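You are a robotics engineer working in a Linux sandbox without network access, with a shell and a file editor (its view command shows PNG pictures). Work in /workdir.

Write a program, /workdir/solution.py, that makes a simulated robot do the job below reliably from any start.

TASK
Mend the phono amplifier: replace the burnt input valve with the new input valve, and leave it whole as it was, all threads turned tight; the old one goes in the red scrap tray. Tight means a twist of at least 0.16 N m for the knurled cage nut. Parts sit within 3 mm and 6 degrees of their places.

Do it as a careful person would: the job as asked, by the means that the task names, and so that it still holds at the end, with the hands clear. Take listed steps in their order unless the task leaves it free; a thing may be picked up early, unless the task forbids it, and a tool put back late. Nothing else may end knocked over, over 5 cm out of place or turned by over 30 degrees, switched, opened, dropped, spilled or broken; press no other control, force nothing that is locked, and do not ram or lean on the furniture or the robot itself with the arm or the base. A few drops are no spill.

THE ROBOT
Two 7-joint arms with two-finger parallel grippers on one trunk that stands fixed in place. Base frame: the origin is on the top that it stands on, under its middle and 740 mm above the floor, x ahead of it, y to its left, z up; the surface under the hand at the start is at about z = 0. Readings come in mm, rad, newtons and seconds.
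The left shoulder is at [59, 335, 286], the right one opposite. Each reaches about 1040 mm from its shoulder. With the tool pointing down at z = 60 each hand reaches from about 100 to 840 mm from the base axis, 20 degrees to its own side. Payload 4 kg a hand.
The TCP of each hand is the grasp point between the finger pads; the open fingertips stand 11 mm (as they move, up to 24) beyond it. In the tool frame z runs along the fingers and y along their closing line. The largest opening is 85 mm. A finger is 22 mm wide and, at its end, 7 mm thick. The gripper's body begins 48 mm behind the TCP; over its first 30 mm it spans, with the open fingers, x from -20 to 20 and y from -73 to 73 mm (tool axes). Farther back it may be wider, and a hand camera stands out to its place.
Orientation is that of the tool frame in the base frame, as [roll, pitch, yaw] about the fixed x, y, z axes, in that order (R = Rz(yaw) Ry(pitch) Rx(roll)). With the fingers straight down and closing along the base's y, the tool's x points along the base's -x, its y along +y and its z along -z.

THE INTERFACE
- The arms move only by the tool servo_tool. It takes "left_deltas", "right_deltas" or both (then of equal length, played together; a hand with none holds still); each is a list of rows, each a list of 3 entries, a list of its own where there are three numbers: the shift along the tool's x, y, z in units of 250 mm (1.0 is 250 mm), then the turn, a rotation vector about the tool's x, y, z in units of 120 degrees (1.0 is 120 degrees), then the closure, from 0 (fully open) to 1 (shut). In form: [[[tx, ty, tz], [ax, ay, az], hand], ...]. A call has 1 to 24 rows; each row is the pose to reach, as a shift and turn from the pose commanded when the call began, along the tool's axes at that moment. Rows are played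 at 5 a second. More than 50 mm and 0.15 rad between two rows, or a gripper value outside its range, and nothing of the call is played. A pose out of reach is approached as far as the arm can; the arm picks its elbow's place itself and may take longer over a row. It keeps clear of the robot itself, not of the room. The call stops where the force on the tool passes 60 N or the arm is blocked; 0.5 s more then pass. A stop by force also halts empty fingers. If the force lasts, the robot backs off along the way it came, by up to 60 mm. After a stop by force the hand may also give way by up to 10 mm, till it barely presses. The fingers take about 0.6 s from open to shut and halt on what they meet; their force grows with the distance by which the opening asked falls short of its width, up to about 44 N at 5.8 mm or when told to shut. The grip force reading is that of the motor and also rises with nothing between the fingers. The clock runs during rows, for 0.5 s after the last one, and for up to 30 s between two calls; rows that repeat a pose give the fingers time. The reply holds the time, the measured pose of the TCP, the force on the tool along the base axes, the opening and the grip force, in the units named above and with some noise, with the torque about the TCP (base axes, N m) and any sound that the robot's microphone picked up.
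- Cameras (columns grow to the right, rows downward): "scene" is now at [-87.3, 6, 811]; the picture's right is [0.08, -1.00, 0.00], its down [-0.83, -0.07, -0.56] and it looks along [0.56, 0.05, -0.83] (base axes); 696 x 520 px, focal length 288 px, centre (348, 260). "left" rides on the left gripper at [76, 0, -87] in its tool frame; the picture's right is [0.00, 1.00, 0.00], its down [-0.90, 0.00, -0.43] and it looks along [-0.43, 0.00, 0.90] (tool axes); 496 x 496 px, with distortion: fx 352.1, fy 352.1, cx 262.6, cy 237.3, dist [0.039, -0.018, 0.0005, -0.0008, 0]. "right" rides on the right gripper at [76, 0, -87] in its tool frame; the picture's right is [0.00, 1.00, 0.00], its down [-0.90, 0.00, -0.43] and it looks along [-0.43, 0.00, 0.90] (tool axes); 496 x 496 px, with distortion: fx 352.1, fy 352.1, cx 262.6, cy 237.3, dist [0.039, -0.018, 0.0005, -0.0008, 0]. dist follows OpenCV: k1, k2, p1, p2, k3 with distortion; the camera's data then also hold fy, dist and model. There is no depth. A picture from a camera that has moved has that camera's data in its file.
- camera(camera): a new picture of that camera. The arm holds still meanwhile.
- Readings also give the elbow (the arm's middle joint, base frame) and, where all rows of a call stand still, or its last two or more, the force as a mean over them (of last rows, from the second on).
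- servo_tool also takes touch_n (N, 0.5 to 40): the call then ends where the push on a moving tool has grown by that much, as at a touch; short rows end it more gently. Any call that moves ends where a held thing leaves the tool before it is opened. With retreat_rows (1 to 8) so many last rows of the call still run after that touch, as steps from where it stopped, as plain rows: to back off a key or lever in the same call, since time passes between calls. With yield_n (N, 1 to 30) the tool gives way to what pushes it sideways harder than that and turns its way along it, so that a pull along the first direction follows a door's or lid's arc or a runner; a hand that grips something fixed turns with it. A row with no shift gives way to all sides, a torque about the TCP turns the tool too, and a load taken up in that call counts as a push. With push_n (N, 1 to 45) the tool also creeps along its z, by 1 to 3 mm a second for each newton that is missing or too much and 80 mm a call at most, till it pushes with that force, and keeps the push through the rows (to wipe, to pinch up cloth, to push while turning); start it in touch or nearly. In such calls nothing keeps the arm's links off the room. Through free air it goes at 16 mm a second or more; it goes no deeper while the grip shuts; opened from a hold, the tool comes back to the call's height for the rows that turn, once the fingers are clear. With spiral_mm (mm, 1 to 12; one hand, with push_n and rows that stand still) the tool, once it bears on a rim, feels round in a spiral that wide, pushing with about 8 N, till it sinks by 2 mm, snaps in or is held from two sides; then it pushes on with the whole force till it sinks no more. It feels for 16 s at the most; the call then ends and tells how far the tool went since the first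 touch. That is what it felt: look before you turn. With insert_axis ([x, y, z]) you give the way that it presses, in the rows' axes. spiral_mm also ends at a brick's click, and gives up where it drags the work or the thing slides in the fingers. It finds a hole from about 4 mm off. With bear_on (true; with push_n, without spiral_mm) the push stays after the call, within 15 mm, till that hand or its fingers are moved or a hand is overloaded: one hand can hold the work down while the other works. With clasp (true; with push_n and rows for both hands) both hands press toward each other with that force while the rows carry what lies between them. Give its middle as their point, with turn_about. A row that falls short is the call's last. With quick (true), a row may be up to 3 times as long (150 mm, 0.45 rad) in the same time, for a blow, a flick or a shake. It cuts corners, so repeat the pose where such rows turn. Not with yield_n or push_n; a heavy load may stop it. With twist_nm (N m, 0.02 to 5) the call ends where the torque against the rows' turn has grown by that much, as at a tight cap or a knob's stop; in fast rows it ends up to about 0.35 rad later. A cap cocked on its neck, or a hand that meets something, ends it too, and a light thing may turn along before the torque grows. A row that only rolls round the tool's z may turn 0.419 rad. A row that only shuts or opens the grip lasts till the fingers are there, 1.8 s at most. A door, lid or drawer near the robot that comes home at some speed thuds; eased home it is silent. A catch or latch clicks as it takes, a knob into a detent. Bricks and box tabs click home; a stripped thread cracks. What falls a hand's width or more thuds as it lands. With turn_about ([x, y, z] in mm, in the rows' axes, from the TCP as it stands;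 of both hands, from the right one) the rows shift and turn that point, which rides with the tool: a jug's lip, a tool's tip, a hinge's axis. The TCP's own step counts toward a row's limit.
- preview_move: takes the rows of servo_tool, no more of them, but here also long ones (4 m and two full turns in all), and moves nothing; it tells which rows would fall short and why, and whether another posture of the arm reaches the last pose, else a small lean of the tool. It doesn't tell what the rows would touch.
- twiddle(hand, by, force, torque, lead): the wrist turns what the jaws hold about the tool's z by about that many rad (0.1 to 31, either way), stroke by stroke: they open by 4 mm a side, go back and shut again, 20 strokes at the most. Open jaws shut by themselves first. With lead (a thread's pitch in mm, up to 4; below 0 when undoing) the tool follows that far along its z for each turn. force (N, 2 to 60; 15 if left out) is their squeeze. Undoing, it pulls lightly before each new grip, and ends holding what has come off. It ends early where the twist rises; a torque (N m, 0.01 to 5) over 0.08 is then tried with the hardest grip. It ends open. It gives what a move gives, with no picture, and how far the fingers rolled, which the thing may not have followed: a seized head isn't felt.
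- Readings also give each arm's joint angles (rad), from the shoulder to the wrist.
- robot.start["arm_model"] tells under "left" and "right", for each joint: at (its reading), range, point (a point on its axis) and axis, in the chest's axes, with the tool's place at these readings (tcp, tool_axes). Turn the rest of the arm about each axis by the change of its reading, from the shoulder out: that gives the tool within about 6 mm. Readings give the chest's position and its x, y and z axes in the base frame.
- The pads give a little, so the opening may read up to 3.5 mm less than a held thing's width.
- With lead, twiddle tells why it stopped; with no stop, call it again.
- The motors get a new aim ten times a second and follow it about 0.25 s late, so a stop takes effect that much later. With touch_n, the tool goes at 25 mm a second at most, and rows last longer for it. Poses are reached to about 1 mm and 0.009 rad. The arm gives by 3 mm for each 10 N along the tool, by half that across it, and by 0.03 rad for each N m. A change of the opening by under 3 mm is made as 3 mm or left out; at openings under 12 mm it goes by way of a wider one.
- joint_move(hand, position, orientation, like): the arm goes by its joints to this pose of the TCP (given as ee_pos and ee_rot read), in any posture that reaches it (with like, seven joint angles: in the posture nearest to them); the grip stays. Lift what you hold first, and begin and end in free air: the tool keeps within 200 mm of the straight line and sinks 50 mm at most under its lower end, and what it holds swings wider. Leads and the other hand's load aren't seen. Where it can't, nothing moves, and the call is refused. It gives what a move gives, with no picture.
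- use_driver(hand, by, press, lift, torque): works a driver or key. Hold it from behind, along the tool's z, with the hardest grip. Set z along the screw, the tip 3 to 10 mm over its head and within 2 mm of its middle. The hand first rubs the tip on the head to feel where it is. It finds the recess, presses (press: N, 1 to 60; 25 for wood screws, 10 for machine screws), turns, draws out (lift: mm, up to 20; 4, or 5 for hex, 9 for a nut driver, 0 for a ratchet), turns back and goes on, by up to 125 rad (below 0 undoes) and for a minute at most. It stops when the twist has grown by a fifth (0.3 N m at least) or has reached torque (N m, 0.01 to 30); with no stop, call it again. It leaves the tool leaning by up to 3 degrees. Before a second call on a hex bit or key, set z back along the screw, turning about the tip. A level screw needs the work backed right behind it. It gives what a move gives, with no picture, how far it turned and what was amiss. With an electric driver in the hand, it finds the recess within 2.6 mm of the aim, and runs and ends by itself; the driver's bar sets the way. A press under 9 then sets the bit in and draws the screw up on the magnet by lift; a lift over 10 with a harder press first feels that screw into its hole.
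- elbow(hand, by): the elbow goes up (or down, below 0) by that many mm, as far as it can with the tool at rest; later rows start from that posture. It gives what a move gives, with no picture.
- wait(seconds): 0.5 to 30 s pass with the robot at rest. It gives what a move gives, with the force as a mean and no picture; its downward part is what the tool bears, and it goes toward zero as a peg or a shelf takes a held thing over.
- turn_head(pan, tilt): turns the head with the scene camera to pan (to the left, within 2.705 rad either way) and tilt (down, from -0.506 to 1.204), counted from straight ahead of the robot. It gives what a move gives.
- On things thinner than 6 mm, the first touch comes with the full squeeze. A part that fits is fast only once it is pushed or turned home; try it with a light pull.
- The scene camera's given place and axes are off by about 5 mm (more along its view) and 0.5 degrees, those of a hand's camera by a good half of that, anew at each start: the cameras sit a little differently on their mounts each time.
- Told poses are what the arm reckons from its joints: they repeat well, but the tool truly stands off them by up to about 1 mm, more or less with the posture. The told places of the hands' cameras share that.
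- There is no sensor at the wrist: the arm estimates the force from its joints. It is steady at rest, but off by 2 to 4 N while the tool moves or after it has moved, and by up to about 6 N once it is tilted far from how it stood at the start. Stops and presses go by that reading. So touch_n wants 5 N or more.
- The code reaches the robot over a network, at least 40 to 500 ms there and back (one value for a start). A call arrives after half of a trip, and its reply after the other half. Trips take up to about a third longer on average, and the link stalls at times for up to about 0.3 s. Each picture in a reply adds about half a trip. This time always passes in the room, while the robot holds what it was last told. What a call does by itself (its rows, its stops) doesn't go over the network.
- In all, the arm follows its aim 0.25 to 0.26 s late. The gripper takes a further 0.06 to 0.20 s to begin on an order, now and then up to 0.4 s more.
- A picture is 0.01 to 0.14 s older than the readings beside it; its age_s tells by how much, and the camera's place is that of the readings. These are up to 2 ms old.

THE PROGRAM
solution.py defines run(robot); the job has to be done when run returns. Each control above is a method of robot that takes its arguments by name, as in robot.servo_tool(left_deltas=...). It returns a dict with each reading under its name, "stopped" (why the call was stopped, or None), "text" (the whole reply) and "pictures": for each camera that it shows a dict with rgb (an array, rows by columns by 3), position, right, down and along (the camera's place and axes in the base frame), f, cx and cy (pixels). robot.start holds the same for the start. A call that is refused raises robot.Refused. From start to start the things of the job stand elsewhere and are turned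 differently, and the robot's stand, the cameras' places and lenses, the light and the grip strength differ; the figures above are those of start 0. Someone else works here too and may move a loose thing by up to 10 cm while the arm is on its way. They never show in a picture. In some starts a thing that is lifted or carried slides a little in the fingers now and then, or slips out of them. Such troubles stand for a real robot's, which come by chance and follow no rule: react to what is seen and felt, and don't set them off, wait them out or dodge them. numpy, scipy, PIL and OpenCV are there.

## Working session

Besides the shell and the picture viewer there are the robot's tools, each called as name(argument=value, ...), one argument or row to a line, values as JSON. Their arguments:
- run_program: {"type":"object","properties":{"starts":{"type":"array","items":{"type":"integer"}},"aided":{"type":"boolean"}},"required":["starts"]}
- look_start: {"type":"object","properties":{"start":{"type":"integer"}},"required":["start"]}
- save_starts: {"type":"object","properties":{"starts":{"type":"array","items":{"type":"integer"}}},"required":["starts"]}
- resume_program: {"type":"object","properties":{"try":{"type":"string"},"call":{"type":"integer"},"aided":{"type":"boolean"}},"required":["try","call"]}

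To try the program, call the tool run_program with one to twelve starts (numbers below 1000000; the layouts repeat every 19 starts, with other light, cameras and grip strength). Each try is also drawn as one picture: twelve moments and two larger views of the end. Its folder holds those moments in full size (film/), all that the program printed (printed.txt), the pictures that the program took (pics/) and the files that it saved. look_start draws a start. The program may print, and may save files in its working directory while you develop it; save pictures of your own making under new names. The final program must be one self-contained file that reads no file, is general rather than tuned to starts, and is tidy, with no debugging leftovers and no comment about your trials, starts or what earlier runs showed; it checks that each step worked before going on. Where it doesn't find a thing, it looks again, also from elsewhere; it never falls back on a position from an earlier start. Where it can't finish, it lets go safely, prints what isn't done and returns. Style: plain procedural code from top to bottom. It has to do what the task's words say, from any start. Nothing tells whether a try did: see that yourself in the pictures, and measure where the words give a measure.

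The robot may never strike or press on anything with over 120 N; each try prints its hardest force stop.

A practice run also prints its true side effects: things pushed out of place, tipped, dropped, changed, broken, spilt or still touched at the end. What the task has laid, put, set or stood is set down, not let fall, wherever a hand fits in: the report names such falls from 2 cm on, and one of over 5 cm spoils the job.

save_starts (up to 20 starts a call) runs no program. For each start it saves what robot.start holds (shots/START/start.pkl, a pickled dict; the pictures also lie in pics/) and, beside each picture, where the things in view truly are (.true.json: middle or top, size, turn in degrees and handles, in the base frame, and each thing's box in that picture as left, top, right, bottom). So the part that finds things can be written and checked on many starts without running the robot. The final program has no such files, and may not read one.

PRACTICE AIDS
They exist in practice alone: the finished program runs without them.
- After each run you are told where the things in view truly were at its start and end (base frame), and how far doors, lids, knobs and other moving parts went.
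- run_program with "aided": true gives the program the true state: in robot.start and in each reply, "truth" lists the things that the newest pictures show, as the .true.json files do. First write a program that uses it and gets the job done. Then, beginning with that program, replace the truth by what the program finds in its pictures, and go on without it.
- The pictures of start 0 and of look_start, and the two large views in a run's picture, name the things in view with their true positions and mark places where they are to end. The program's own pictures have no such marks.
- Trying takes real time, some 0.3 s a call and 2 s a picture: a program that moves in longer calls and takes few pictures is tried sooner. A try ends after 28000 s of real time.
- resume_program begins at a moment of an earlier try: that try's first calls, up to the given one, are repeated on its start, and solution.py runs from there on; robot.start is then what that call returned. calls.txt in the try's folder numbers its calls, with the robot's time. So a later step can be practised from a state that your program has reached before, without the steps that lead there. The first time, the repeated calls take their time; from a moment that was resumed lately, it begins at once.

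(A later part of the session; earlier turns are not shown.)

```bash
cd /workdir/dev; ls -la; wc -l p*.py; cat build.sh xb.sh; cat p1_motion.py
```

```text
total 316
drwxr-xr-x 3 agent agent  4096 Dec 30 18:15 .
drwxr-xr-x 8 agent agent  4096 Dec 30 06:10 ..
-rwxr-xr-x 1 agent agent   200 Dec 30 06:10 build.sh
-rw-r--r-- 1 agent agent  4109 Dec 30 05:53 cal.pkl
-rw-r--r-- 1 agent agent   440 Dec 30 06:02 cal0.pkl
-rw-r--r-- 1 agent agent  4109 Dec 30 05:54 cal2.pkl
-rw-r--r-- 1 agent agent  1588 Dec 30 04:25 dbg.py
-rw-r--r-- 1 agent agent  1238 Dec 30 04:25 e1.py
-rw-r--r-- 1 agent agent  1681 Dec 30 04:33 e2.py
-rw-r--r-- 1 agent agent   846 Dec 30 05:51 e3.py
-rw-r--r-- 1 agent agent   274 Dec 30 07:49 ed.py
-rw-r--r-- 1 agent agent  3469 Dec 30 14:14 hooks.py
-rwxr-xr-x 1 agent agent   494 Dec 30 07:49 lg.sh
-rw-r--r-- 1 agent agent  3284 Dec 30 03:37 lib0.py
-rw-r--r-- 1 agent agent   568 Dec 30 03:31 mont.py
-rw-r--r-- 1 agent agent  2882 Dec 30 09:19 off.py
drwxr-xr-x 2 agent agent  4096 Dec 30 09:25 old
-rw-r--r-- 1 agent agent  8390 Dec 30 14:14 p1_motion.py
-rw-r--r-- 1 agent agent 13597 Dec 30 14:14 p2_vision.py
-rw-r--r-- 1 agent agent  7644 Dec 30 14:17 p3_models.py
-rw-r--r-- 1 agent agent 24590 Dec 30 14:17 p4_world.py
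-rw-r--r-- 1 agent agent 16773 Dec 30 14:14 p5_job.py
-rw-r--r-- 1 agent agent  1198 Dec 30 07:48 pic.py
-rw-r--r-- 1 agent agent  3397 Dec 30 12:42 plan.py
-rw-r--r-- 1 agent agent   578 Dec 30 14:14 res.py
-rw-r--r-- 1 agent agent  2186 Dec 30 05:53 t1.py
-rw-r--r-- 1 agent agent   902 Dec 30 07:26 t10.py
-rw-r--r-- 1 agent agent  1302 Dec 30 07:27 t11.py
-rw-r--r-- 1 agent agent  2220 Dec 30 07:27 t12.py
-rw-r--r-- 1 agent agent   722 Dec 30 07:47 t13.py
-rw-r--r-- 1 agent agent   703 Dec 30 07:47 t14.py
-rw-r--r-- 1 agent agent   771 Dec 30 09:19 t15.py
-rw-r--r-- 1 agent agent  1060 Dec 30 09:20 t16.py
-rw-r--r-- 1 agent agent  1528 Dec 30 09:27 t17.py
-rw-r--r-- 1 agent agent   551 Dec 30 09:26 t18.py
-rw-r--r-- 1 agent agent  1167 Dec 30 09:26 t19.py
-rw-r--r-- 1 agent agent  2328 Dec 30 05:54 t2.py
-rw-r--r-- 1 agent agent   541 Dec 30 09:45 t20.py
-rw-r--r-- 1 agent agent   729 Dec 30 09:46 t21.py
-rw-r--r-- 1 agent agent  1254 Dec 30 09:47 t22.py
-rw-r--r-- 1 agent agent   532 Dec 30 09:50 t23.py
-rw-r--r-- 1 agent agent  1066 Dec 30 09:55 t24.py
-rw-r--r-- 1 agent agent   616 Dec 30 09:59 t25.py
-rw-r--r-- 1 agent agent   275 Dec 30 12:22 t26.py
-rw-r--r-- 1 agent agent   405 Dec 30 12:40 t27.py
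-rw-r--r-- 1 agent agent   866 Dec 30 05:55 t3.py
-rw-r--r-- 1 agent agent   928 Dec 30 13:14 t30.py
-rw-r--r-- 1 agent agent   880 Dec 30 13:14 t31.py
-rw-r--r-- 1 agent agent   805 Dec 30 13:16 t32.py
-rw-r--r-- 1 agent agent   848 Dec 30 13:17 t33.py
-rw-r--r-- 1 agent agent  1649 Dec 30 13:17 t34.py
-rw-r--r-- 1 agent agent  2361 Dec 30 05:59 t4.py
-rw-r--r-- 1 agent agent  2130 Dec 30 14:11 t40.py
-rw-r--r-- 1 agent agent  1193 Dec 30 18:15 t41.py
-rw-r--r-- 1 agent agent  1017 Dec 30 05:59 t5.py
-rw-r--r-- 1 agent agent  2433 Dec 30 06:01 t6.py
-rw-r--r-- 1 agent agent   344 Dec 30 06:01 t7.py
-rw-r--r-- 1 agent agent  3183 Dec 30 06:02 t8.py
-rw-r--r-- 1 agent agent  2121 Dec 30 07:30 t9.py
-rw-r--r-- 1 agent agent   439 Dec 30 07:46 tr.py
-rwxr-xr-x 1 agent agent   130 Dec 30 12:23 xb.sh
  218 p1_motion.py
  261 p2_vision.py
  136 p3_models.py
  524 p4_world.py
  374 p5_job.py
   20 pic.py
   50 plan.py
 1583 total
#!/bin/bash
cd /workdir/dev; cat p1_motion.py p2_vision.py p3_models.py p4_world.py p5_job.py > ../solution.py; [ "$1" = final ] || cat hooks.py >> ../solution.py; python -m py_compile ../solution.py
#!/bin/bash
cd /workdir/dev; cat p1_motion.py p2_vision.py p3_models.py p4_world.py p5_job.py res.py $1 hooks.py > ../solution.py
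import cv2
import numpy as np
from scipy import ndimage
from scipy.spatial.transform import Rotation

HANDS = ("left", "right")
SHOULDER = {"left": np.array([59.0, 335.0, 286.0]), "right": np.array([59.0, -335.0, 286.0])}
UPPER_ARM, FOREARM, WRIST_TO_TCP = 421.0, 314.0, 309.0
FULL_WIDTH = 85.3
FLIP = np.diag([-1.0, 1.0, -1.0, 1.0])
EYE = np.eye(4)
state = {}


class Trouble(Exception):
    """A step went wrong in a way that a fresh look and another attempt may mend."""


def frame(x=0.0, y=0.0, z=0.0, yaw=0.0, pitch=0.0, roll=0.0):
    (cy, cp, cr), (sy, sp, sr) = np.cos([yaw, pitch, roll]), np.sin([yaw, pitch, roll])
    return np.array([[cy * cp, cy * sp * sr - sy * cr, cy * sp * cr + sy * sr, x],
                     [sy * cp, sy * sp * sr + cy * cr, sy * sp * cr - cy * sr, y],
                     [-sp, cp * sr, cp * cr, z],
                     [0.0, 0.0, 0.0, 1.0]])


def unframe(T):
    return np.array([*T[:3, 3], np.arctan2(T[1, 0], T[0, 0]), -np.arcsin(np.clip(T[2, 0], -1, 1)),
                     np.arctan2(T[2, 1], T[2, 2])])


def pose_at(place):
    """The tool pose for a place: x, y, z, the heading, and the lean from straight down about the base's x and y."""
    T = frame(*place[:4]) @ FLIP
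    T[:3, :3] = cv2.Rodrigues(np.array([place[4], place[5], 0.0]))[0] @ T[:3, :3]
    return T


def place_of(T):
    lean = np.array([T[1, 2], -T[0, 2]]) / np.sinc(np.arccos(np.clip(-T[2, 2], -1, 1)) / np.pi)
    level = cv2.Rodrigues(np.array([*-lean, 0.0]))[0] @ T[:3, :3]
    return np.array([*T[:3, 3], np.arctan2(-level[1, 0], -level[0, 0]), *lean])


def apply(T, points):
    return np.asarray(points, float) @ T[:3, :3].T + T[:3, 3]


def inverse(T):
    return np.linalg.inv(T)


def raised(T, height):
    return frame(z=height) @ T


def at_height(T, z):
    return raised(T, z - T[2, 3])


def wrap(angle):
    return (angle + np.pi) % (2 * np.pi) - np.pi


def gap(A, B):
    """Distance and angle between two poses."""
    cosine = (np.trace(A[:3, :3].T @ B[:3, :3]) - 1) / 2
    return np.linalg.norm(A[:3, 3] - B[:3, 3]), np.arccos(np.clip(cosine, -1, 1))


def call(control, **arguments):
    reply = getattr(state["robot"], control)(**arguments)
    note_readings(reply)
    return reply


def note_readings(reply):
    state["reading"].update(reply)
    state["snapped"] |= "heard: snap" in reply.get("text", "")
    for hand in HANDS:
        if f"{hand}_ee_pos" in reply:
            roll, pitch, yaw = reply[f"{hand}_ee_rot"]
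            state["tool"][hand] = frame(*reply[f"{hand}_ee_pos"], yaw, pitch, roll)


def reading(hand, name):
    return state["reading"][f"{hand}_{name}"]


def tool(hand):
    return state["tool"][hand]


def wrist_reach(hand, T):
    return T[:3, 3] - WRIST_TO_TCP * T[:3, 2] - SHOULDER[hand]


def bearing_of(hand, T):
    reach = wrist_reach(hand, T)
    return np.arctan2(reach[1], reach[0])


def posture(hand, T):
    """With the elbow on top: the shoulder-to-wrist distance, the wrist's bend down and aside, and the tool's roll."""
    along, reach, bearing = T[:3, 2], wrist_reach(hand, T), bearing_of(hand, T)
    span = np.linalg.norm(reach)
    bend = np.arccos(np.clip((span ** 2 + FOREARM ** 2 - UPPER_ARM ** 2) / (2 * span * FOREARM), -1, 1))
    slope = np.arcsin(reach[2] / span) - bend
    fore = np.array([np.cos(slope) * np.cos(bearing), np.cos(slope) * np.sin(bearing), np.sin(slope)])
    hinge = np.array([-np.sin(bearing), np.cos(bearing), 0.0])
    pivot = np.cross(fore, along)
    twist = np.arctan2(np.cross(hinge, pivot) @ fore, hinge @ pivot)
    down, aside = np.arccos(np.clip(fore @ along, -1, 1)) * np.array([np.cos(twist), np.sin(twist)])
    roll = np.arctan2(pivot @ T[:3, 0], -pivot @ T[:3, 1]) - twist + np.arctan2(aside, max(down, 0.25))
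    return span, down, aside, wrap(roll)


def elbow_rise(hand, T):
    """The upper arm's angle over the level, with the elbow on top."""
    reach = wrist_reach(hand, T)
    span = np.linalg.norm(reach)
    return np.arcsin(reach[2] / span) + np.arccos(
        np.clip((span ** 2 + UPPER_ARM ** 2 - FOREARM ** 2) / (2 * span * UPPER_ARM), -1, 1))


def ease(hand, T):
    """How far a pose is from the arm's limits and from the bench: below 0 out of reach, 1 comfortable."""
    span, down, aside, roll = posture(hand, T)
    shoulder, reach = SHOULDER[hand][:2], wrist_reach(hand, T)[:2]
    off_trunk = np.linalg.norm(shoulder + reach * np.clip(-shoulder @ reach / (reach @ reach), 0, 1))
    return min(1.0, (span - 265) / 60, (724 - span) / 70, (1.95 - np.hypot(down, aside)) / 0.3, (down + 0.9) / 0.3,
               (0.4 + max(down, 0) - abs(aside)) / 0.3, (2.6 - abs(roll)) / 0.8, (off_trunk - 130) / 60,
               (elbow_rise(hand, T) * np.cos(roll / 2) - 0.28) / 0.25)


def within_reach(hand, T, height):
    """The height nearest to the given one that the tool reaches straight over or under this pose."""
    reach = wrist_reach(hand, T)
    limits = T[2, 3] - reach[2] + np.sqrt(np.maximum(np.array([275.0, 718.0]) ** 2 - reach[:2] @ reach[:2], 0))
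    return float(np.clip(height, *limits))


def wrist_roll(hand):
    """The last joint's angle, counted anticlockwise from above for a tool that points down."""
    model = state["robot"].start["arm_model"][hand]
    return -np.sign(np.dot(model["axis"][6], model["tool_axes"][2])) * reading(hand, "joint angles")[6]


def tip_reach(width):
    """How far the fingertips stand beyond the TCP at an opening."""
    return float(np.interp(width, [0, 20, 30, 40, 54, 60, 85], [24.3, 24.2, 23.5, 22.4, 20.2, 18.9, 11.0]))


def play(hand, steps, widths=None, **options):
    """Plays poses given in the tool's present frame, with the opening asked for each."""
    widths = widths or [state["asked"][hand]] * len(steps)
    rows = [[(D[:3, 3] / 250).tolist(), (Rotation.from_matrix(D[:3, :3]).as_rotvec() / np.radians(120)).tolist(),
             float(np.clip(1 - width / FULL_WIDTH, 0, 1))] for D, width in zip(steps, widths)]
    state["asked"][hand] = widths[-1]
    return call("servo_tool", **{f"{hand}_deltas": rows}, **options)


def set_jaws(hand, width):
    play(hand, [EYE], [width])
    return reading(hand, "width")


def between(a, b, stride):
    """Evenly spaced places from a to b that are short enough for rows."""
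    count = int(max(np.linalg.norm((b - a)[:3]) / stride, (abs(b[3] - a[3]) + np.linalg.norm((b - a)[4:])) / 0.13)) + 1
    return [a + (b - a) * (i + 1) / count for i in range(count)]


def ends_of(hand, goal):
    """The tool's place and the goal's, with the turn taken the way round that the wrist allows."""
    here = tool(hand)
    a, b = place_of(here), place_of(goal)
    expected = posture(hand, goal)[3] - wrist_roll(hand) + wrap(bearing_of(hand, goal) - bearing_of(hand, here))
    if gap(here, goal)[0] < 150 and gap(here, goal)[1] < 0.3:
        expected = 0.0
    b[3] = a[3] + expected + wrap(b[3] - a[3] - expected)
    return a, b


def follow(hand, places, **options):
    """Plays a list of places in as many calls as it takes; the reply is that of the last call."""
    for first in range(0, len(places), 24):
        poses = [pose_at(place) for place in places[first:first + 24]]
        reply = play(hand, [inverse(tool(hand)) @ pose for pose in poses], **options)
        distance, angle = gap(tool(hand), poses[-1])
        if reply["stopped"] or distance > 8 or angle > 0.02:
            break
    return reply


def move(hand, goal, stride=40.0, **options):
    return follow(hand, between(*ends_of(hand, goal), stride), **options)


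def shift(hand, vector, stride=40.0, **options):
    return move(hand, frame(*vector) @ tool(hand), stride, **options)


def swing(hand, goal):
    """Goes to a nearby pose in free air by the joints, which brings the elbow back on top."""
    if ease(hand, goal) < -0.3:
        return move(hand, goal)
    side, place = 1 if hand == "left" else -1, unframe(goal)
    span, down, _, roll = posture(hand, goal)
    bend = np.arccos(np.clip((span ** 2 - UPPER_ARM ** 2 - FOREARM ** 2) / (2 * UPPER_ARM * FOREARM), -1, 1))
    angles = np.array([-side * bearing_of(hand, goal), np.pi / 2 - elbow_rise(hand, goal), 0, bend, 0, down, -side * roll])
    try:
        return call("joint_move", hand=hand, position=place[:3].tolist(), orientation=place[:2:-1].tolist(),
                    like=angles.tolist())
    except state["robot"].Refused:
        return move(hand, goal)
```

```bash
cd /workdir/dev; cat p2_vision.py p3_models.py
```

```text
def box(T, x, y, z):
    """A block with these ranges along the axes of T: its middle's pose and its half sizes."""
    ranges = np.array([x, y, z], float)
    return T @ frame(*ranges.mean(axis=1)), np.abs(ranges[:, 1] - ranges[:, 0]) / 2


def placed(T, boxes):
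    return [(T @ pose, half) for pose, half in boxes]


def gripper_boxes(width):
    """The gripper's shape in the tool frame: its body and the two jointed fingers."""
    tip = tip_reach(width)
    crank = np.arccos((width / 2 - 5.0) / 57.1) - 0.983
    elbow = np.array([30.6 + 31.8 * np.cos(crank), -83 + 31.8 * np.sin(crank)])
    knuckle = np.array([width / 2 + 25.6, tip - 51])
    boxes = [box(EYE, (-20, 20), (-40, 40), (-80, -48)), box(EYE, (-38, 38), (-45, 45), (-160, -78))]
    for side in (EYE, frame(yaw=np.pi)):
        boxes.append(box(side, (-11, 11), (width / 2, width / 2 + 7), (tip - 38, tip)))
        for a, b, thick, wide in (((width / 2 + 4, tip - 8), (width / 2 + 10, tip - 40), 4, 8),
                                  ((width / 2 + 8, tip - 38), knuckle, 8, 14), (knuckle, elbow, 7, 14),
                                  ((width / 2 + 8, tip - 42), (12.7, -77), 8, 20), (elbow, (30, -83), 8, 14)):
            dy, dz = np.subtract(b, a)
            link = side @ frame(0, *a, roll=np.arctan2(dz, dy))
            boxes.append(box(link, (-wide, wide), (-thick, np.hypot(dy, dz) + thick), (-thick, thick)))
    return boxes


def skin(boxes):
    """Points along all the edges of some boxes."""
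    points = []
    for pose, half in boxes:
        ticks = [np.linspace(-1, 1, int(h / max(4.0, half.min() / 2)) + 2) for h in half]
        grid = np.array(np.meshgrid(*ticks)).reshape(3, -1).T
        points.append(apply(pose, grid[(np.abs(grid) == 1).sum(axis=1) >= 2] * half))
    return np.vstack(points)


def clearance(points, boxes):
    """The least distance from the points to the boxes; below 0 inside one."""
    poses, halves = np.array([b[0] for b in boxes]), np.array([b[1] for b in boxes])
    outside = np.abs((points - poses[:, None, :3, 3]) @ poses[:, :3, :3]) - halves[:, None]
    return float((np.linalg.norm(np.maximum(outside, 0), axis=2) + np.minimum(outside.max(axis=2), 0)).min())


def hidden(points, eye, boxes, margin=0.0):
    """Which points lie behind or inside one of the boxes, seen from the eye."""
    covered = np.zeros(len(points), bool)
    for pose, half in boxes:
        start = apply(inverse(pose), eye)
        rays = apply(inverse(pose), points) - start + 1e-9
        near, far = (-half - margin - start) / rays, (half + margin - start) / rays
        enter, leave = np.minimum(near, far).max(axis=1), np.maximum(near, far).min(axis=1)
        covered |= (enter < leave) & (enter < 1) & (leave > 0)
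    return covered


def make_view(camera, picture, width):
    told = np.eye(4)
    told[:3, :3] = Rotation.from_matrix(np.column_stack([picture[k] for k in ("right", "down", "along")])).as_matrix()
    told[:3, 3] = picture["position"]
    rgb = cv2.GaussianBlur(picture["rgb"].astype(np.float32) / 255, (0, 0), 0.7)
    red, green, blue = cv2.split(np.log(rgb + 0.03))
    return {"camera": camera, "told": told, "lab": cv2.cvtColor(rgb, cv2.COLOR_RGB2Lab),
            "tint": cv2.merge([red - blue, red - green, green]),
            "focus": np.array([picture["f"], picture.get("fy", picture["f"])]),
            "centre": np.array([picture["cx"], picture["cy"]]), "dist": picture.get("dist", np.zeros(5)), "load": [],
            "fingers": placed(told @ inverse(CAMERA_MOUNT), gripper_boxes(width)) if camera in HANDS else []}


def camera_pose(view):
    return view["told"] @ state["mount"][view["camera"]]


def to_pixels(view, points):
    """Pixel places of points given in the camera's frame; far outside for those out of its field."""
    x, y = (points[:, :2] / np.maximum(points[:, 2:], 1e-3)).T
    r2 = np.minimum(x * x + y * y, 2.5)
    k1, k2, p1, p2, k3 = view["dist"]
    radial = 1 + r2 * (k1 + r2 * (k2 + r2 * k3))
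    bent = np.column_stack([x * radial + 2 * p1 * x * y + p2 * (r2 + 2 * x * x),
                            y * radial + p1 * (r2 + 2 * y * y) + 2 * p2 * x * y])
    return np.clip(bent * view["focus"] + view["centre"], -3000, 3000)


def visible(view, points, boxes=(), lift=0.0):
    """Which points the picture shows; lift raises them toward the eye, off the faces that they lie on."""
    pose = camera_pose(view)
    eye, pixels = pose[:3, 3], to_pixels(view, apply(inverse(pose), points))
    seen = np.all((pixels > 3) & (pixels < np.array(view["lab"].shape[1::-1]) - 4), axis=1)
    sight = eye - points[seen]
    lifted = points[seen] + lift * sight / np.linalg.norm(sight, axis=1, keepdims=True)
    seen[seen] = ~(hidden(points[seen], eye, view["fingers"], 0.5) | hidden(lifted, eye, [*boxes, *view["load"]], 1.5))
    return seen


def sample(image, pixels):
    return cv2.remap(image, pixels.astype(np.float32), None, cv2.INTER_LINEAR, borderMode=cv2.BORDER_REPLICATE)


def flatten(view, T, half, cell, boxes=()):
    """The picture's tint redrawn on the xy plane of T (columns along x, rows along y), and which cells it shows."""
    x, y = np.meshgrid(*[np.arange(-round(h / cell), round(h / cell) + 1) * cell for h in half])
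    points = apply(T, np.column_stack([x.ravel(), y.ravel(), np.zeros(x.size)]))
    pixels = to_pixels(view, apply(inverse(camera_pose(view)), points))
    return sample(view["tint"], pixels.reshape(*x.shape, 2)), visible(view, points, boxes).reshape(x.shape)


def segment(a, b, spacing=3.0):
    """Edge samples, each a point and the edge's direction."""
    a, b = np.array(a, float), np.array(b, float)
    length = np.linalg.norm(b - a)
    count = max(2, int(length / spacing))
    return np.hstack([a + np.outer((np.arange(count) + 0.5) / count, b - a), np.tile((b - a) / length, (count, 1))])


def rectangle(x, y, z, spacing=3.0):
    corners = [(x[0], y[0], z), (x[1], y[0], z), (x[1], y[1], z), (x[0], y[1], z)]
    return np.vstack([segment(corners[i - 1], corners[i], spacing) for i in range(4)])


def circle(x, y, z, radius, spacing=2.0):
    count = max(12, int(2 * np.pi * radius / spacing))
    angle = np.arange(count) * 2 * np.pi / count
    c, s, zero = np.cos(angle), np.sin(angle), np.zeros(count)
    return np.column_stack([x + radius * c, y + radius * s, z + zero, -s, c, zero])


def rounded(edges, eye, fillet):
    """The part of a top face's rounded border that stands out against what lies behind it."""
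    outward, up = np.cross(edges[:, 3:], [0, 0, 1]), np.array([0, 0, 1])
    sight = np.column_stack([((eye - edges[:, :3]) * outward).sum(axis=1), eye[2] - edges[:, 2]])
    sight /= np.linalg.norm(sight, axis=1, keepdims=True)
    points = edges[:, :3] + fillet * ((sight[:, 1:] - 1) * outward - (sight[:, :1] + 1) * up)
    return np.hstack([points, edges[:, 3:]])[sight[:, 0] < -0.02]


def flanks(x, y, z, radius, eye, spacing=2.0):
    """The two outline edges of an upright cylinder."""
    toward, distance = np.arctan2(eye[1] - y, eye[0] - x), np.hypot(eye[0] - x, eye[1] - y)
    if distance < 1.3 * radius:
        return np.zeros((0, 6))
    angles = toward + np.array([-1, 1]) * np.arccos(radius / distance)
    return np.vstack([segment((x + radius * np.cos(a), y + radius * np.sin(a), z[0]),
                              (x + radius * np.cos(a), y + radius * np.sin(a), z[1]), spacing) for a in angles])


def near_half(z, radius, eye):
    """The side of a ring round the z axis that faces the eye."""
    ring = circle(0, 0, z, radius, 1.5)
    return ring[ring[:, :2] @ eye[:2] > radius ** 2]


def dome(z, radius, eye):
    """The outline of a half ball that stands on the height z."""
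    x, y, height = eye - [0, 0, z]
    distance = np.linalg.norm([x, y, height])
    facing = frame(0, 0, z, np.arctan2(y, x), np.arccos(height / distance))
    ring = circle(0, 0, radius ** 2 / distance, radius * np.sqrt(max(1 - (radius / distance) ** 2, 0)), 1.5)
    ring = np.hstack([apply(facing, ring[:, :3]), ring[:, 3:] @ facing[:3, :3].T])
    return ring[ring[:, 2] > z]


def edge_offsets(view, pixels, normals, reach):
    """How far along its normal each sample finds the clearest edge nearby, and how clear that is."""
    steps = np.arange(-reach - 1.5, reach + 1.6, 0.5)
    line = pixels[:, None] + steps[:, None] * normals[:, None]
    along = (normals[:, ::-1] * [1, -1])[:, None]
    profile = sum(sample(view["lab"], line + k * along) for k in (-1, 0, 1)) / 3
    slope = np.linalg.norm((profile[:, 2:] - profile[:, :-2]) * [1, 1.5, 1.5], axis=2)
    before, here, after = slope[:, :-2], slope[:, 1:-1], slope[:, 2:]
    merit = np.sqrt(here) * ((here >= before) & (here > after)) * np.exp(-0.5 * (steps[2:-2] / reach) ** 2)
    index = np.arange(len(pixels)), merit.argmax(axis=1)
    shift = 0.25 * (before - after)[index] / np.minimum((before - 2 * here + after)[index], -1e-6)
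    strength = here[index] * (merit[index] > 0)
    return steps[2:-2][index[1]] + np.clip(shift, -0.25, 0.25), strength ** 2 / (strength ** 2 + 2.0 ** 2)


def fit(items, spread, reaches=(6, 4, 3, 2, 1.5, 1.5)):
    """Finds the parameters that lay model edges on the pictures' edges.

    Each item is (view, edges, function from the parameters to the model's pose in the camera's frame).
    Returns the parameters and the share of the samples that found their edge."""
    values, spread = np.zeros(len(spread)), np.array(spread, float)
    items = [item for item in items if len(item[1])]
    if not items:
        return values, 0.0
    for reach in reaches:
        rows, offsets, weights = [], [], []
        for view, edges, pose_of in items:
            pixels = to_pixels(view, apply(pose_of(values), edges[:, :3]))
            tangents = to_pixels(view, apply(pose_of(values), edges[:, :3] + 0.1 * edges[:, 3:])) - pixels
            normals = tangents[:, ::-1] * [1, -1] / (np.linalg.norm(tangents, axis=1, keepdims=True) + 1e-9)
            offset, weight = edge_offsets(view, pixels, normals, reach)
            rows.append(np.column_stack([
                ((to_pixels(view, apply(pose_of(values + step), edges[:, :3])) - pixels) * normals).sum(axis=1) * 1000
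                for step in np.diag(spread / 1000)]))
            offsets.append(offset)
            weights.append(weight)
        slopes, offset, weight = np.vstack(rows), np.concatenate(offsets), np.concatenate(weights)
        step = np.zeros(len(spread))
        for _ in range(4):
            trust = weight / (1 + ((offset - slopes @ step) / (0.3 * reach)) ** 2)
            step = np.linalg.solve((slopes.T * trust) @ slopes + np.eye(len(spread)),
                                   (slopes.T * trust) @ offset - values / spread)
        values = values + step * spread
    return values, float(np.mean(weight * (np.abs(offset - slopes @ step) < 1.0)))


def shade(view, tint, colour):
    """How much of a colour each cell shows, from 0 to 1, judged against the board's own tint."""
    warm, red, _ = np.moveaxis(tint - state["board tint"][view["camera"]], -1, 0)
    grey = np.clip(-warm / 0.24, 0, 1)
    green = np.clip((-red - 0.12) / 0.1, 0, 1)
    return {"warm": np.clip(warm, -0.4, 0.4), "red": np.clip((red - 0.3) / 0.3, 0, 1), "green": green,
            "grey": grey * (1 - green)}[colour]


def stencil(patches, yaw, cell):
    """A kernel that adds up the weighted means of patches (weight, x range, y range) turned by yaw."""
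    radius = int(max(np.hypot(np.abs(x).max(), np.abs(y).max()) for _, x, y in patches) / cell) + 2
    gx, gy = np.meshgrid(*[np.arange(-radius, radius + 1, dtype=np.float32) * cell] * 2)
    u, v = gx * np.cos(yaw) + gy * np.sin(yaw), gy * np.cos(yaw) - gx * np.sin(yaw)
    kernel = np.zeros(gx.shape, np.float32)
    for weight, x, y in patches:
        inside = np.clip(np.minimum(u - x[0], x[1] - u) / cell + 0.5, 0, 1) * np.clip(
            np.minimum(v - y[0], y[1] - v) / cell + 0.5, 0, 1)
        kernel += weight * inside / inside.sum()
    return kernel


def border(weight, x, y, gap_width, band):
    """Four patches round a rectangle."""
    a, b = gap_width, gap_width + band
    return [(weight / 4, (x[0] - b, x[0] - a), y), (weight / 4, (x[1] + a, x[1] + b), y),
            (weight / 4, x, (y[0] - b, y[0] - a)), (weight / 4, x, (y[1] + a, y[1] + b))]


def mirrored(patches):
    """Shares each patch's weight with its mirror image across the x axis."""
    return [(weight / 2, x, sorted(side * np.array(y))) for weight, x, y in patches for side in (-1, 1)]


def search(views, layers, region, half, cell, yaws, boxes=(), count=1):
    """The best places (score, pose) for a pattern of layers (height, colour, patches) in a level region."""
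    maps = []
    for height, colour, _ in layers:
        total, seen = 0.0, 0.0
        for view in views:
            tint, shown = flatten(view, at_height(region, height), half, cell, boxes)
            total, seen = total + shade(view, tint, colour) * shown, seen + shown
        maps.append((total / np.maximum(seen, 1)).astype(np.float32))
    scores = np.array([sum(cv2.filter2D(image, -1, stencil(layer[2], yaw, cell), borderType=cv2.BORDER_CONSTANT)
                           for image, layer in zip(maps, layers)) for yaw in yaws])
    best, turn = scores.max(axis=0), scores.argmax(axis=0)
    peaks = np.argwhere(best == ndimage.maximum_filter(best, int(40 / cell)))
    peaks = peaks[np.argsort(-best[tuple(peaks.T)])[:count]]
    return [(float(best[i, j]), region @ frame((j - best.shape[1] // 2) * cell, (i - best.shape[0] // 2) * cell,
                                               yaw=yaws[turn[i, j]])) for i, j in peaks]


CAMERA_MOUNT = frame(76.4, 0.0, -87.0, np.pi / 2, 0.0, -0.4444)
BOARD_TOP, BOARD_HALF, TRAY_FLOOR, CHASSIS_TOP = 11.0, (360.0, 160.0), 15.0, 52.0
PITCH, THREAD, STROKE = 0.8, 38.8, 3.8

# A part's frame lies in the middle of its top face; the amplifier's lies under its middle valve, at z = 0.
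SEATS = {"first nut": frame(-88, 0, 140.4), "second nut": frame(88, 0, 140.4), "cage": frame(0, 0, 128.0),
         "bar": frame(0, 0, 125.6), "shield": frame(-50, 0, 116.8), "burnt valve": frame(-50, 0, 107.0),
         "new valve": frame(-50, 0, 107.0)}
HEIGHT = {"nut": 12.2, "cage": 69.0, "bar": 12.6, "shield": 64.0, "valve": 52.0}
WIDTH = {"nut": 23.2, "cage": 54.0, "bar": 26.0, "shield": 29.7, "valve": 20.5}
GRIP_HEIGHT = {"nut": 14.0, "cage": 7.0, "bar": 13.0, "shield": -3.0, "valve": -3.0}
ROUND = ("nut", "shield", "valve")
# Heights over the seat: those from which a part and its seat are looked at, and the greatest at which it may bear.
APPROACH = {"nut": (40, 16), "cage": (90, 20), "bar": (45, 20), "shield": (70,), "valve": (55, 14)}
FIRST_TOUCH = {"nut": 7.5, "cage": 0.7, "bar": 0.7, "shield": 3.5, "valve": 10.0}

SHAPES = {
    "nut": [box(EYE, (-12, 12), (-12, 12), (-12, 0))],
    "cage": [box(EYE, (-100, 100), (-27, 27), (-3, 0)), box(EYE, (-80, 80), (-27, 27), (-69, 0))],
    "bar": [box(EYE, (-98, 98), (-11, 11), (-4, 0)), box(EYE, (-30, 30), (-13, 13), (-12.6, 0))],
    "shield": [box(EYE, (-15, 15), (-15, 15), (-64, 0))],
    "valve": [box(EYE, (-10, 10), (-10, 10), (-52, 0))],
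    "block": [box(EYE, (-16, 16), (-16, 16), (11, 20))],
    "tray": [box(EYE, (-65, 65), (-45, 45), (11, 15))]
    + [box(EYE, (-65, 65), (41 * s, 45 * s), (11, 39)) for s in (-1, 1)]
    + [box(EYE, (61 * s, 65 * s), (-45, 45), (11, 39)) for s in (-1, 1)],
    "amp": [box(EYE, (-105, 105), (-47, 103), (11, 52)), box(EYE, (55, 88), (-60, -47), (20, 44)),
            box(EYE, (-11, 61), (-11, 11), (52, 118))]
    + [box(frame(70 * s, 76), (-22, 22), (-22, 22), (52, 93)) for s in (-1, 1)]
    + [box(frame(88 * s), (-6, 6), (-6, 6), (52, 122)) for s in (-1, 1)]
    + [box(frame(88 * s), (-2.5, 2.5), (-2.5, 2.5), (122, 137)) for s in (-1, 1)],
}
# In the board's frame: the ground, sunk by a fingertip's leeway, and the room that is left to the things around it.
SURROUNDINGS = [box(EYE, (-360, 360), (-160, 160), (-40, 3)), box(EYE, (-900, 900), (-900, 900), (-40, -8)),
                box(frame(0, 170, roll=-0.3), (-900, 900), (0, 120), (0, 290)),
                box(EYE, (-900, 900), (255, 900), (0, 275))] + [
    box(frame(yaw=turn) @ frame(385, pitch=0.6), (0, 200), (-170, 170), (0, 160)) for turn in (0, np.pi)]
TRUNK = [box(EYE, (-60, 60), (-60, 60), (0, 900))] + [
    box(frame(*SHOULDER[hand]), (-90, 90), (-90, 90), (-286, 60)) for hand in HANDS]
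CAMERA_AND_WRIST = [box(EYE, (38, 102), (-28, 28), (-130, -72)), box(EYE, (30, 88), (-48, 48), (-168, -138)),
                    box(EYE, (-56, -36), (-20, 20), (-104, -63)), box(EYE, (-58, 58), (-58, 58), (-370, -160))]

# Patterns to search for: layers of (height, colour, patches), each patch a weight with its x and y ranges.
PATTERNS = {
    "board": [(BOARD_TOP, "warm", border(1, (-360, 360), (-160, 160), 0, 14)
               + border(-1, (-346, 346), (-146, 146), 0, 14))],
    "tray": [(34, "red", [(1, (-65, 65), (-45, 45))] + border(-1, (-65, 65), (-45, 45), 3, 12))],
    "block": [(18, "grey", border(1, (-9, 9), (-9, 9), 0, 6) + border(-0.7, (-16, 16), (-16, 16), 2, 4)
               + [(-0.3, (-4, 4), (-4, 4))])],
    "amp": [(52, "green", [(1, (-105, 105), (-47, 103))] + border(-1, (-105, 105), (-47, 103), 2, 15)),
            (92, "grey", [(0.25, (-86, -54), (60, 92)), (0.25, (54, 86), (60, 92)), (-0.5, (-35, 35), (60, 92))])],
}
LYING_VALVE = mirrored([(0.7, (-11, 11), (-5, 5)), (0.45, (-24, -15), (-4, 4)), (0.15, (17, 25), (-4, 4)),
                        (-0.35, (-33, -27), (-7, 7)), (-0.25, (12.5, 15), (-8, 8)), (-0.15, (-15, -12.5), (-8, 8)),
                        (-0.55, (-24, 26), (10, 15))])


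def kind_of(name):
    return name.split()[-1]


def outline(name, eye):
    """The edges by which a thing is measured, in its own frame, as an eye in that frame sees them."""
    kind = kind_of(name)
    if kind == "amp":
        edges = [rounded(rectangle((-104.5, 104.5), (-46.4, 102.6), 51.7), eye, 0.0)]
        edges += [rounded(circle(x, 75.8, 92.6, 21.55), eye, 2.0) for x in (-69.8, 69.8)]
    elif kind == "socket":
        edges = [circle(-50, 0, 61.5, radius, 1.0) for radius in (6.6, 11.8)]
    elif kind == "board":
        edges = [rectangle((-360, 360), (-160, 160), BOARD_TOP, 8.0)]
    elif kind == "tray":
        edges = [rounded(rectangle((-64.5, 64.5), (-44.5, 44.5), 38.5), eye, 0.0)]
    elif kind == "cage":
        edges = [rectangle((-100, 100), (-27, 27), 0)] + [circle(x, 0, 0, 7.9) for x in (-50, 0, 50)]
    elif kind == "bar":
        edges = [segment((32 * s, y, 0), (98 * s, y, 0)) for s in (-1, 1) for y in (-11, 11)]
        edges += [segment((x, -11, 0), (x, 11, 0), 2.0) for x in (-97.9, 97.9)]
        edges += [circle(x, 0, 0, 6.3) for x in (-50, 0, 50)]
    elif kind == "nut":
        edges = [circle(0, 0, 0, 11.9, 1.5), circle(0, 0, 0, 2.6, 1.0)]
    elif kind == "shield":
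        edges = [circle(0, 0, 0, 14.3, 1.2), circle(0, 0, 0, 6.8, 1.2), flanks(0, 0, (-62, -4), 14.8, eye, 6.0),
                 near_half(-64, 14.8, eye)]
    elif name == "burnt valve":
        edges = [dome(-10.2, 10.55, eye), circle(0, 0, 0, 1.7, 0.9), near_half(-15, 10.4, eye),
                 near_half(-43.5, 10.1, eye), flanks(0, 0, (-43, -16), 10.2, eye, 4.0)]
    else:
        edges = [dome(-10.25, 10.2, eye), circle(0, 0, -3.7, 6.45, 1.5), near_half(-15, 9.15, eye),
                 near_half(-44.8, 10.15, eye), flanks(0, 0, (-44, -12), 10.2, eye, 4.0)]
    return np.vstack(edges)


def top_pattern(kind, ground):
    """The pattern of a part that stands on that ground."""
    x, y, _ = SHAPES[kind][0][1]
    inset, sunk = (0.3 * x, 0.5 * x * (kind == "valve")) if kind in ROUND else (1.0, 0.0)
    return [(ground + HEIGHT[kind] - sunk, "red" if kind == "bar" else "grey",
             [(1, (inset - x, x - inset), (inset - y, y - inset))] + border(-1, (-x, x), (-y, y), 2, 6))]


def lying_pattern(name, ground):
    """The pattern of a round part that lies on that ground."""
    x, y = HEIGHT[kind_of(name)] / 2, WIDTH[kind_of(name)] / 2
    rod = [(1, (3 - x, x - 3), (2 - y, y - 2))] + border(-1, (-x, x), (-y, y), 2, 5)
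    if ground == TRAY_FLOOR:
        return [(ground + y, "red", [(-weight, *ranges) for weight, *ranges in rod])]
    return [(ground + y, "grey", LYING_VALVE if name == "new valve" else rod)]


def upright(kind):
    """A part's frame when it stands, in a level frame on the ground under its middle."""
    return frame(z=HEIGHT[kind])


def laid(kind):
    """A round part's frame when it lies with its foot toward x, in a level frame on the ground under its middle."""
    return frame(-HEIGHT[kind] / 2, 0, WIDTH[kind] / 2, pitch=-np.pi / 2)


def is_lying(pose):
    return pose[2, 2] < 0.5


def top_grips(kind):
    """Tool poses, in the part's frame, that take an upright part from above."""
    headings = np.arange(24) * np.pi / 12 if kind in ROUND else (0, np.pi)
    return [frame(z=GRIP_HEIGHT[kind], yaw=heading) @ FLIP for heading in headings]


def side_grip(kind, heading, lean):
    """The tool pose, in the part's frame, that takes a lying part by its middle."""
    tips = frame(-9 * np.sin(lean) * np.cos(heading), 0, 2.0 + 11 * abs(np.sin(lean)), heading, lean)
    return inverse(laid(kind)) @ tips @ frame(z=tip_reach(WIDTH[kind])) @ FLIP
```

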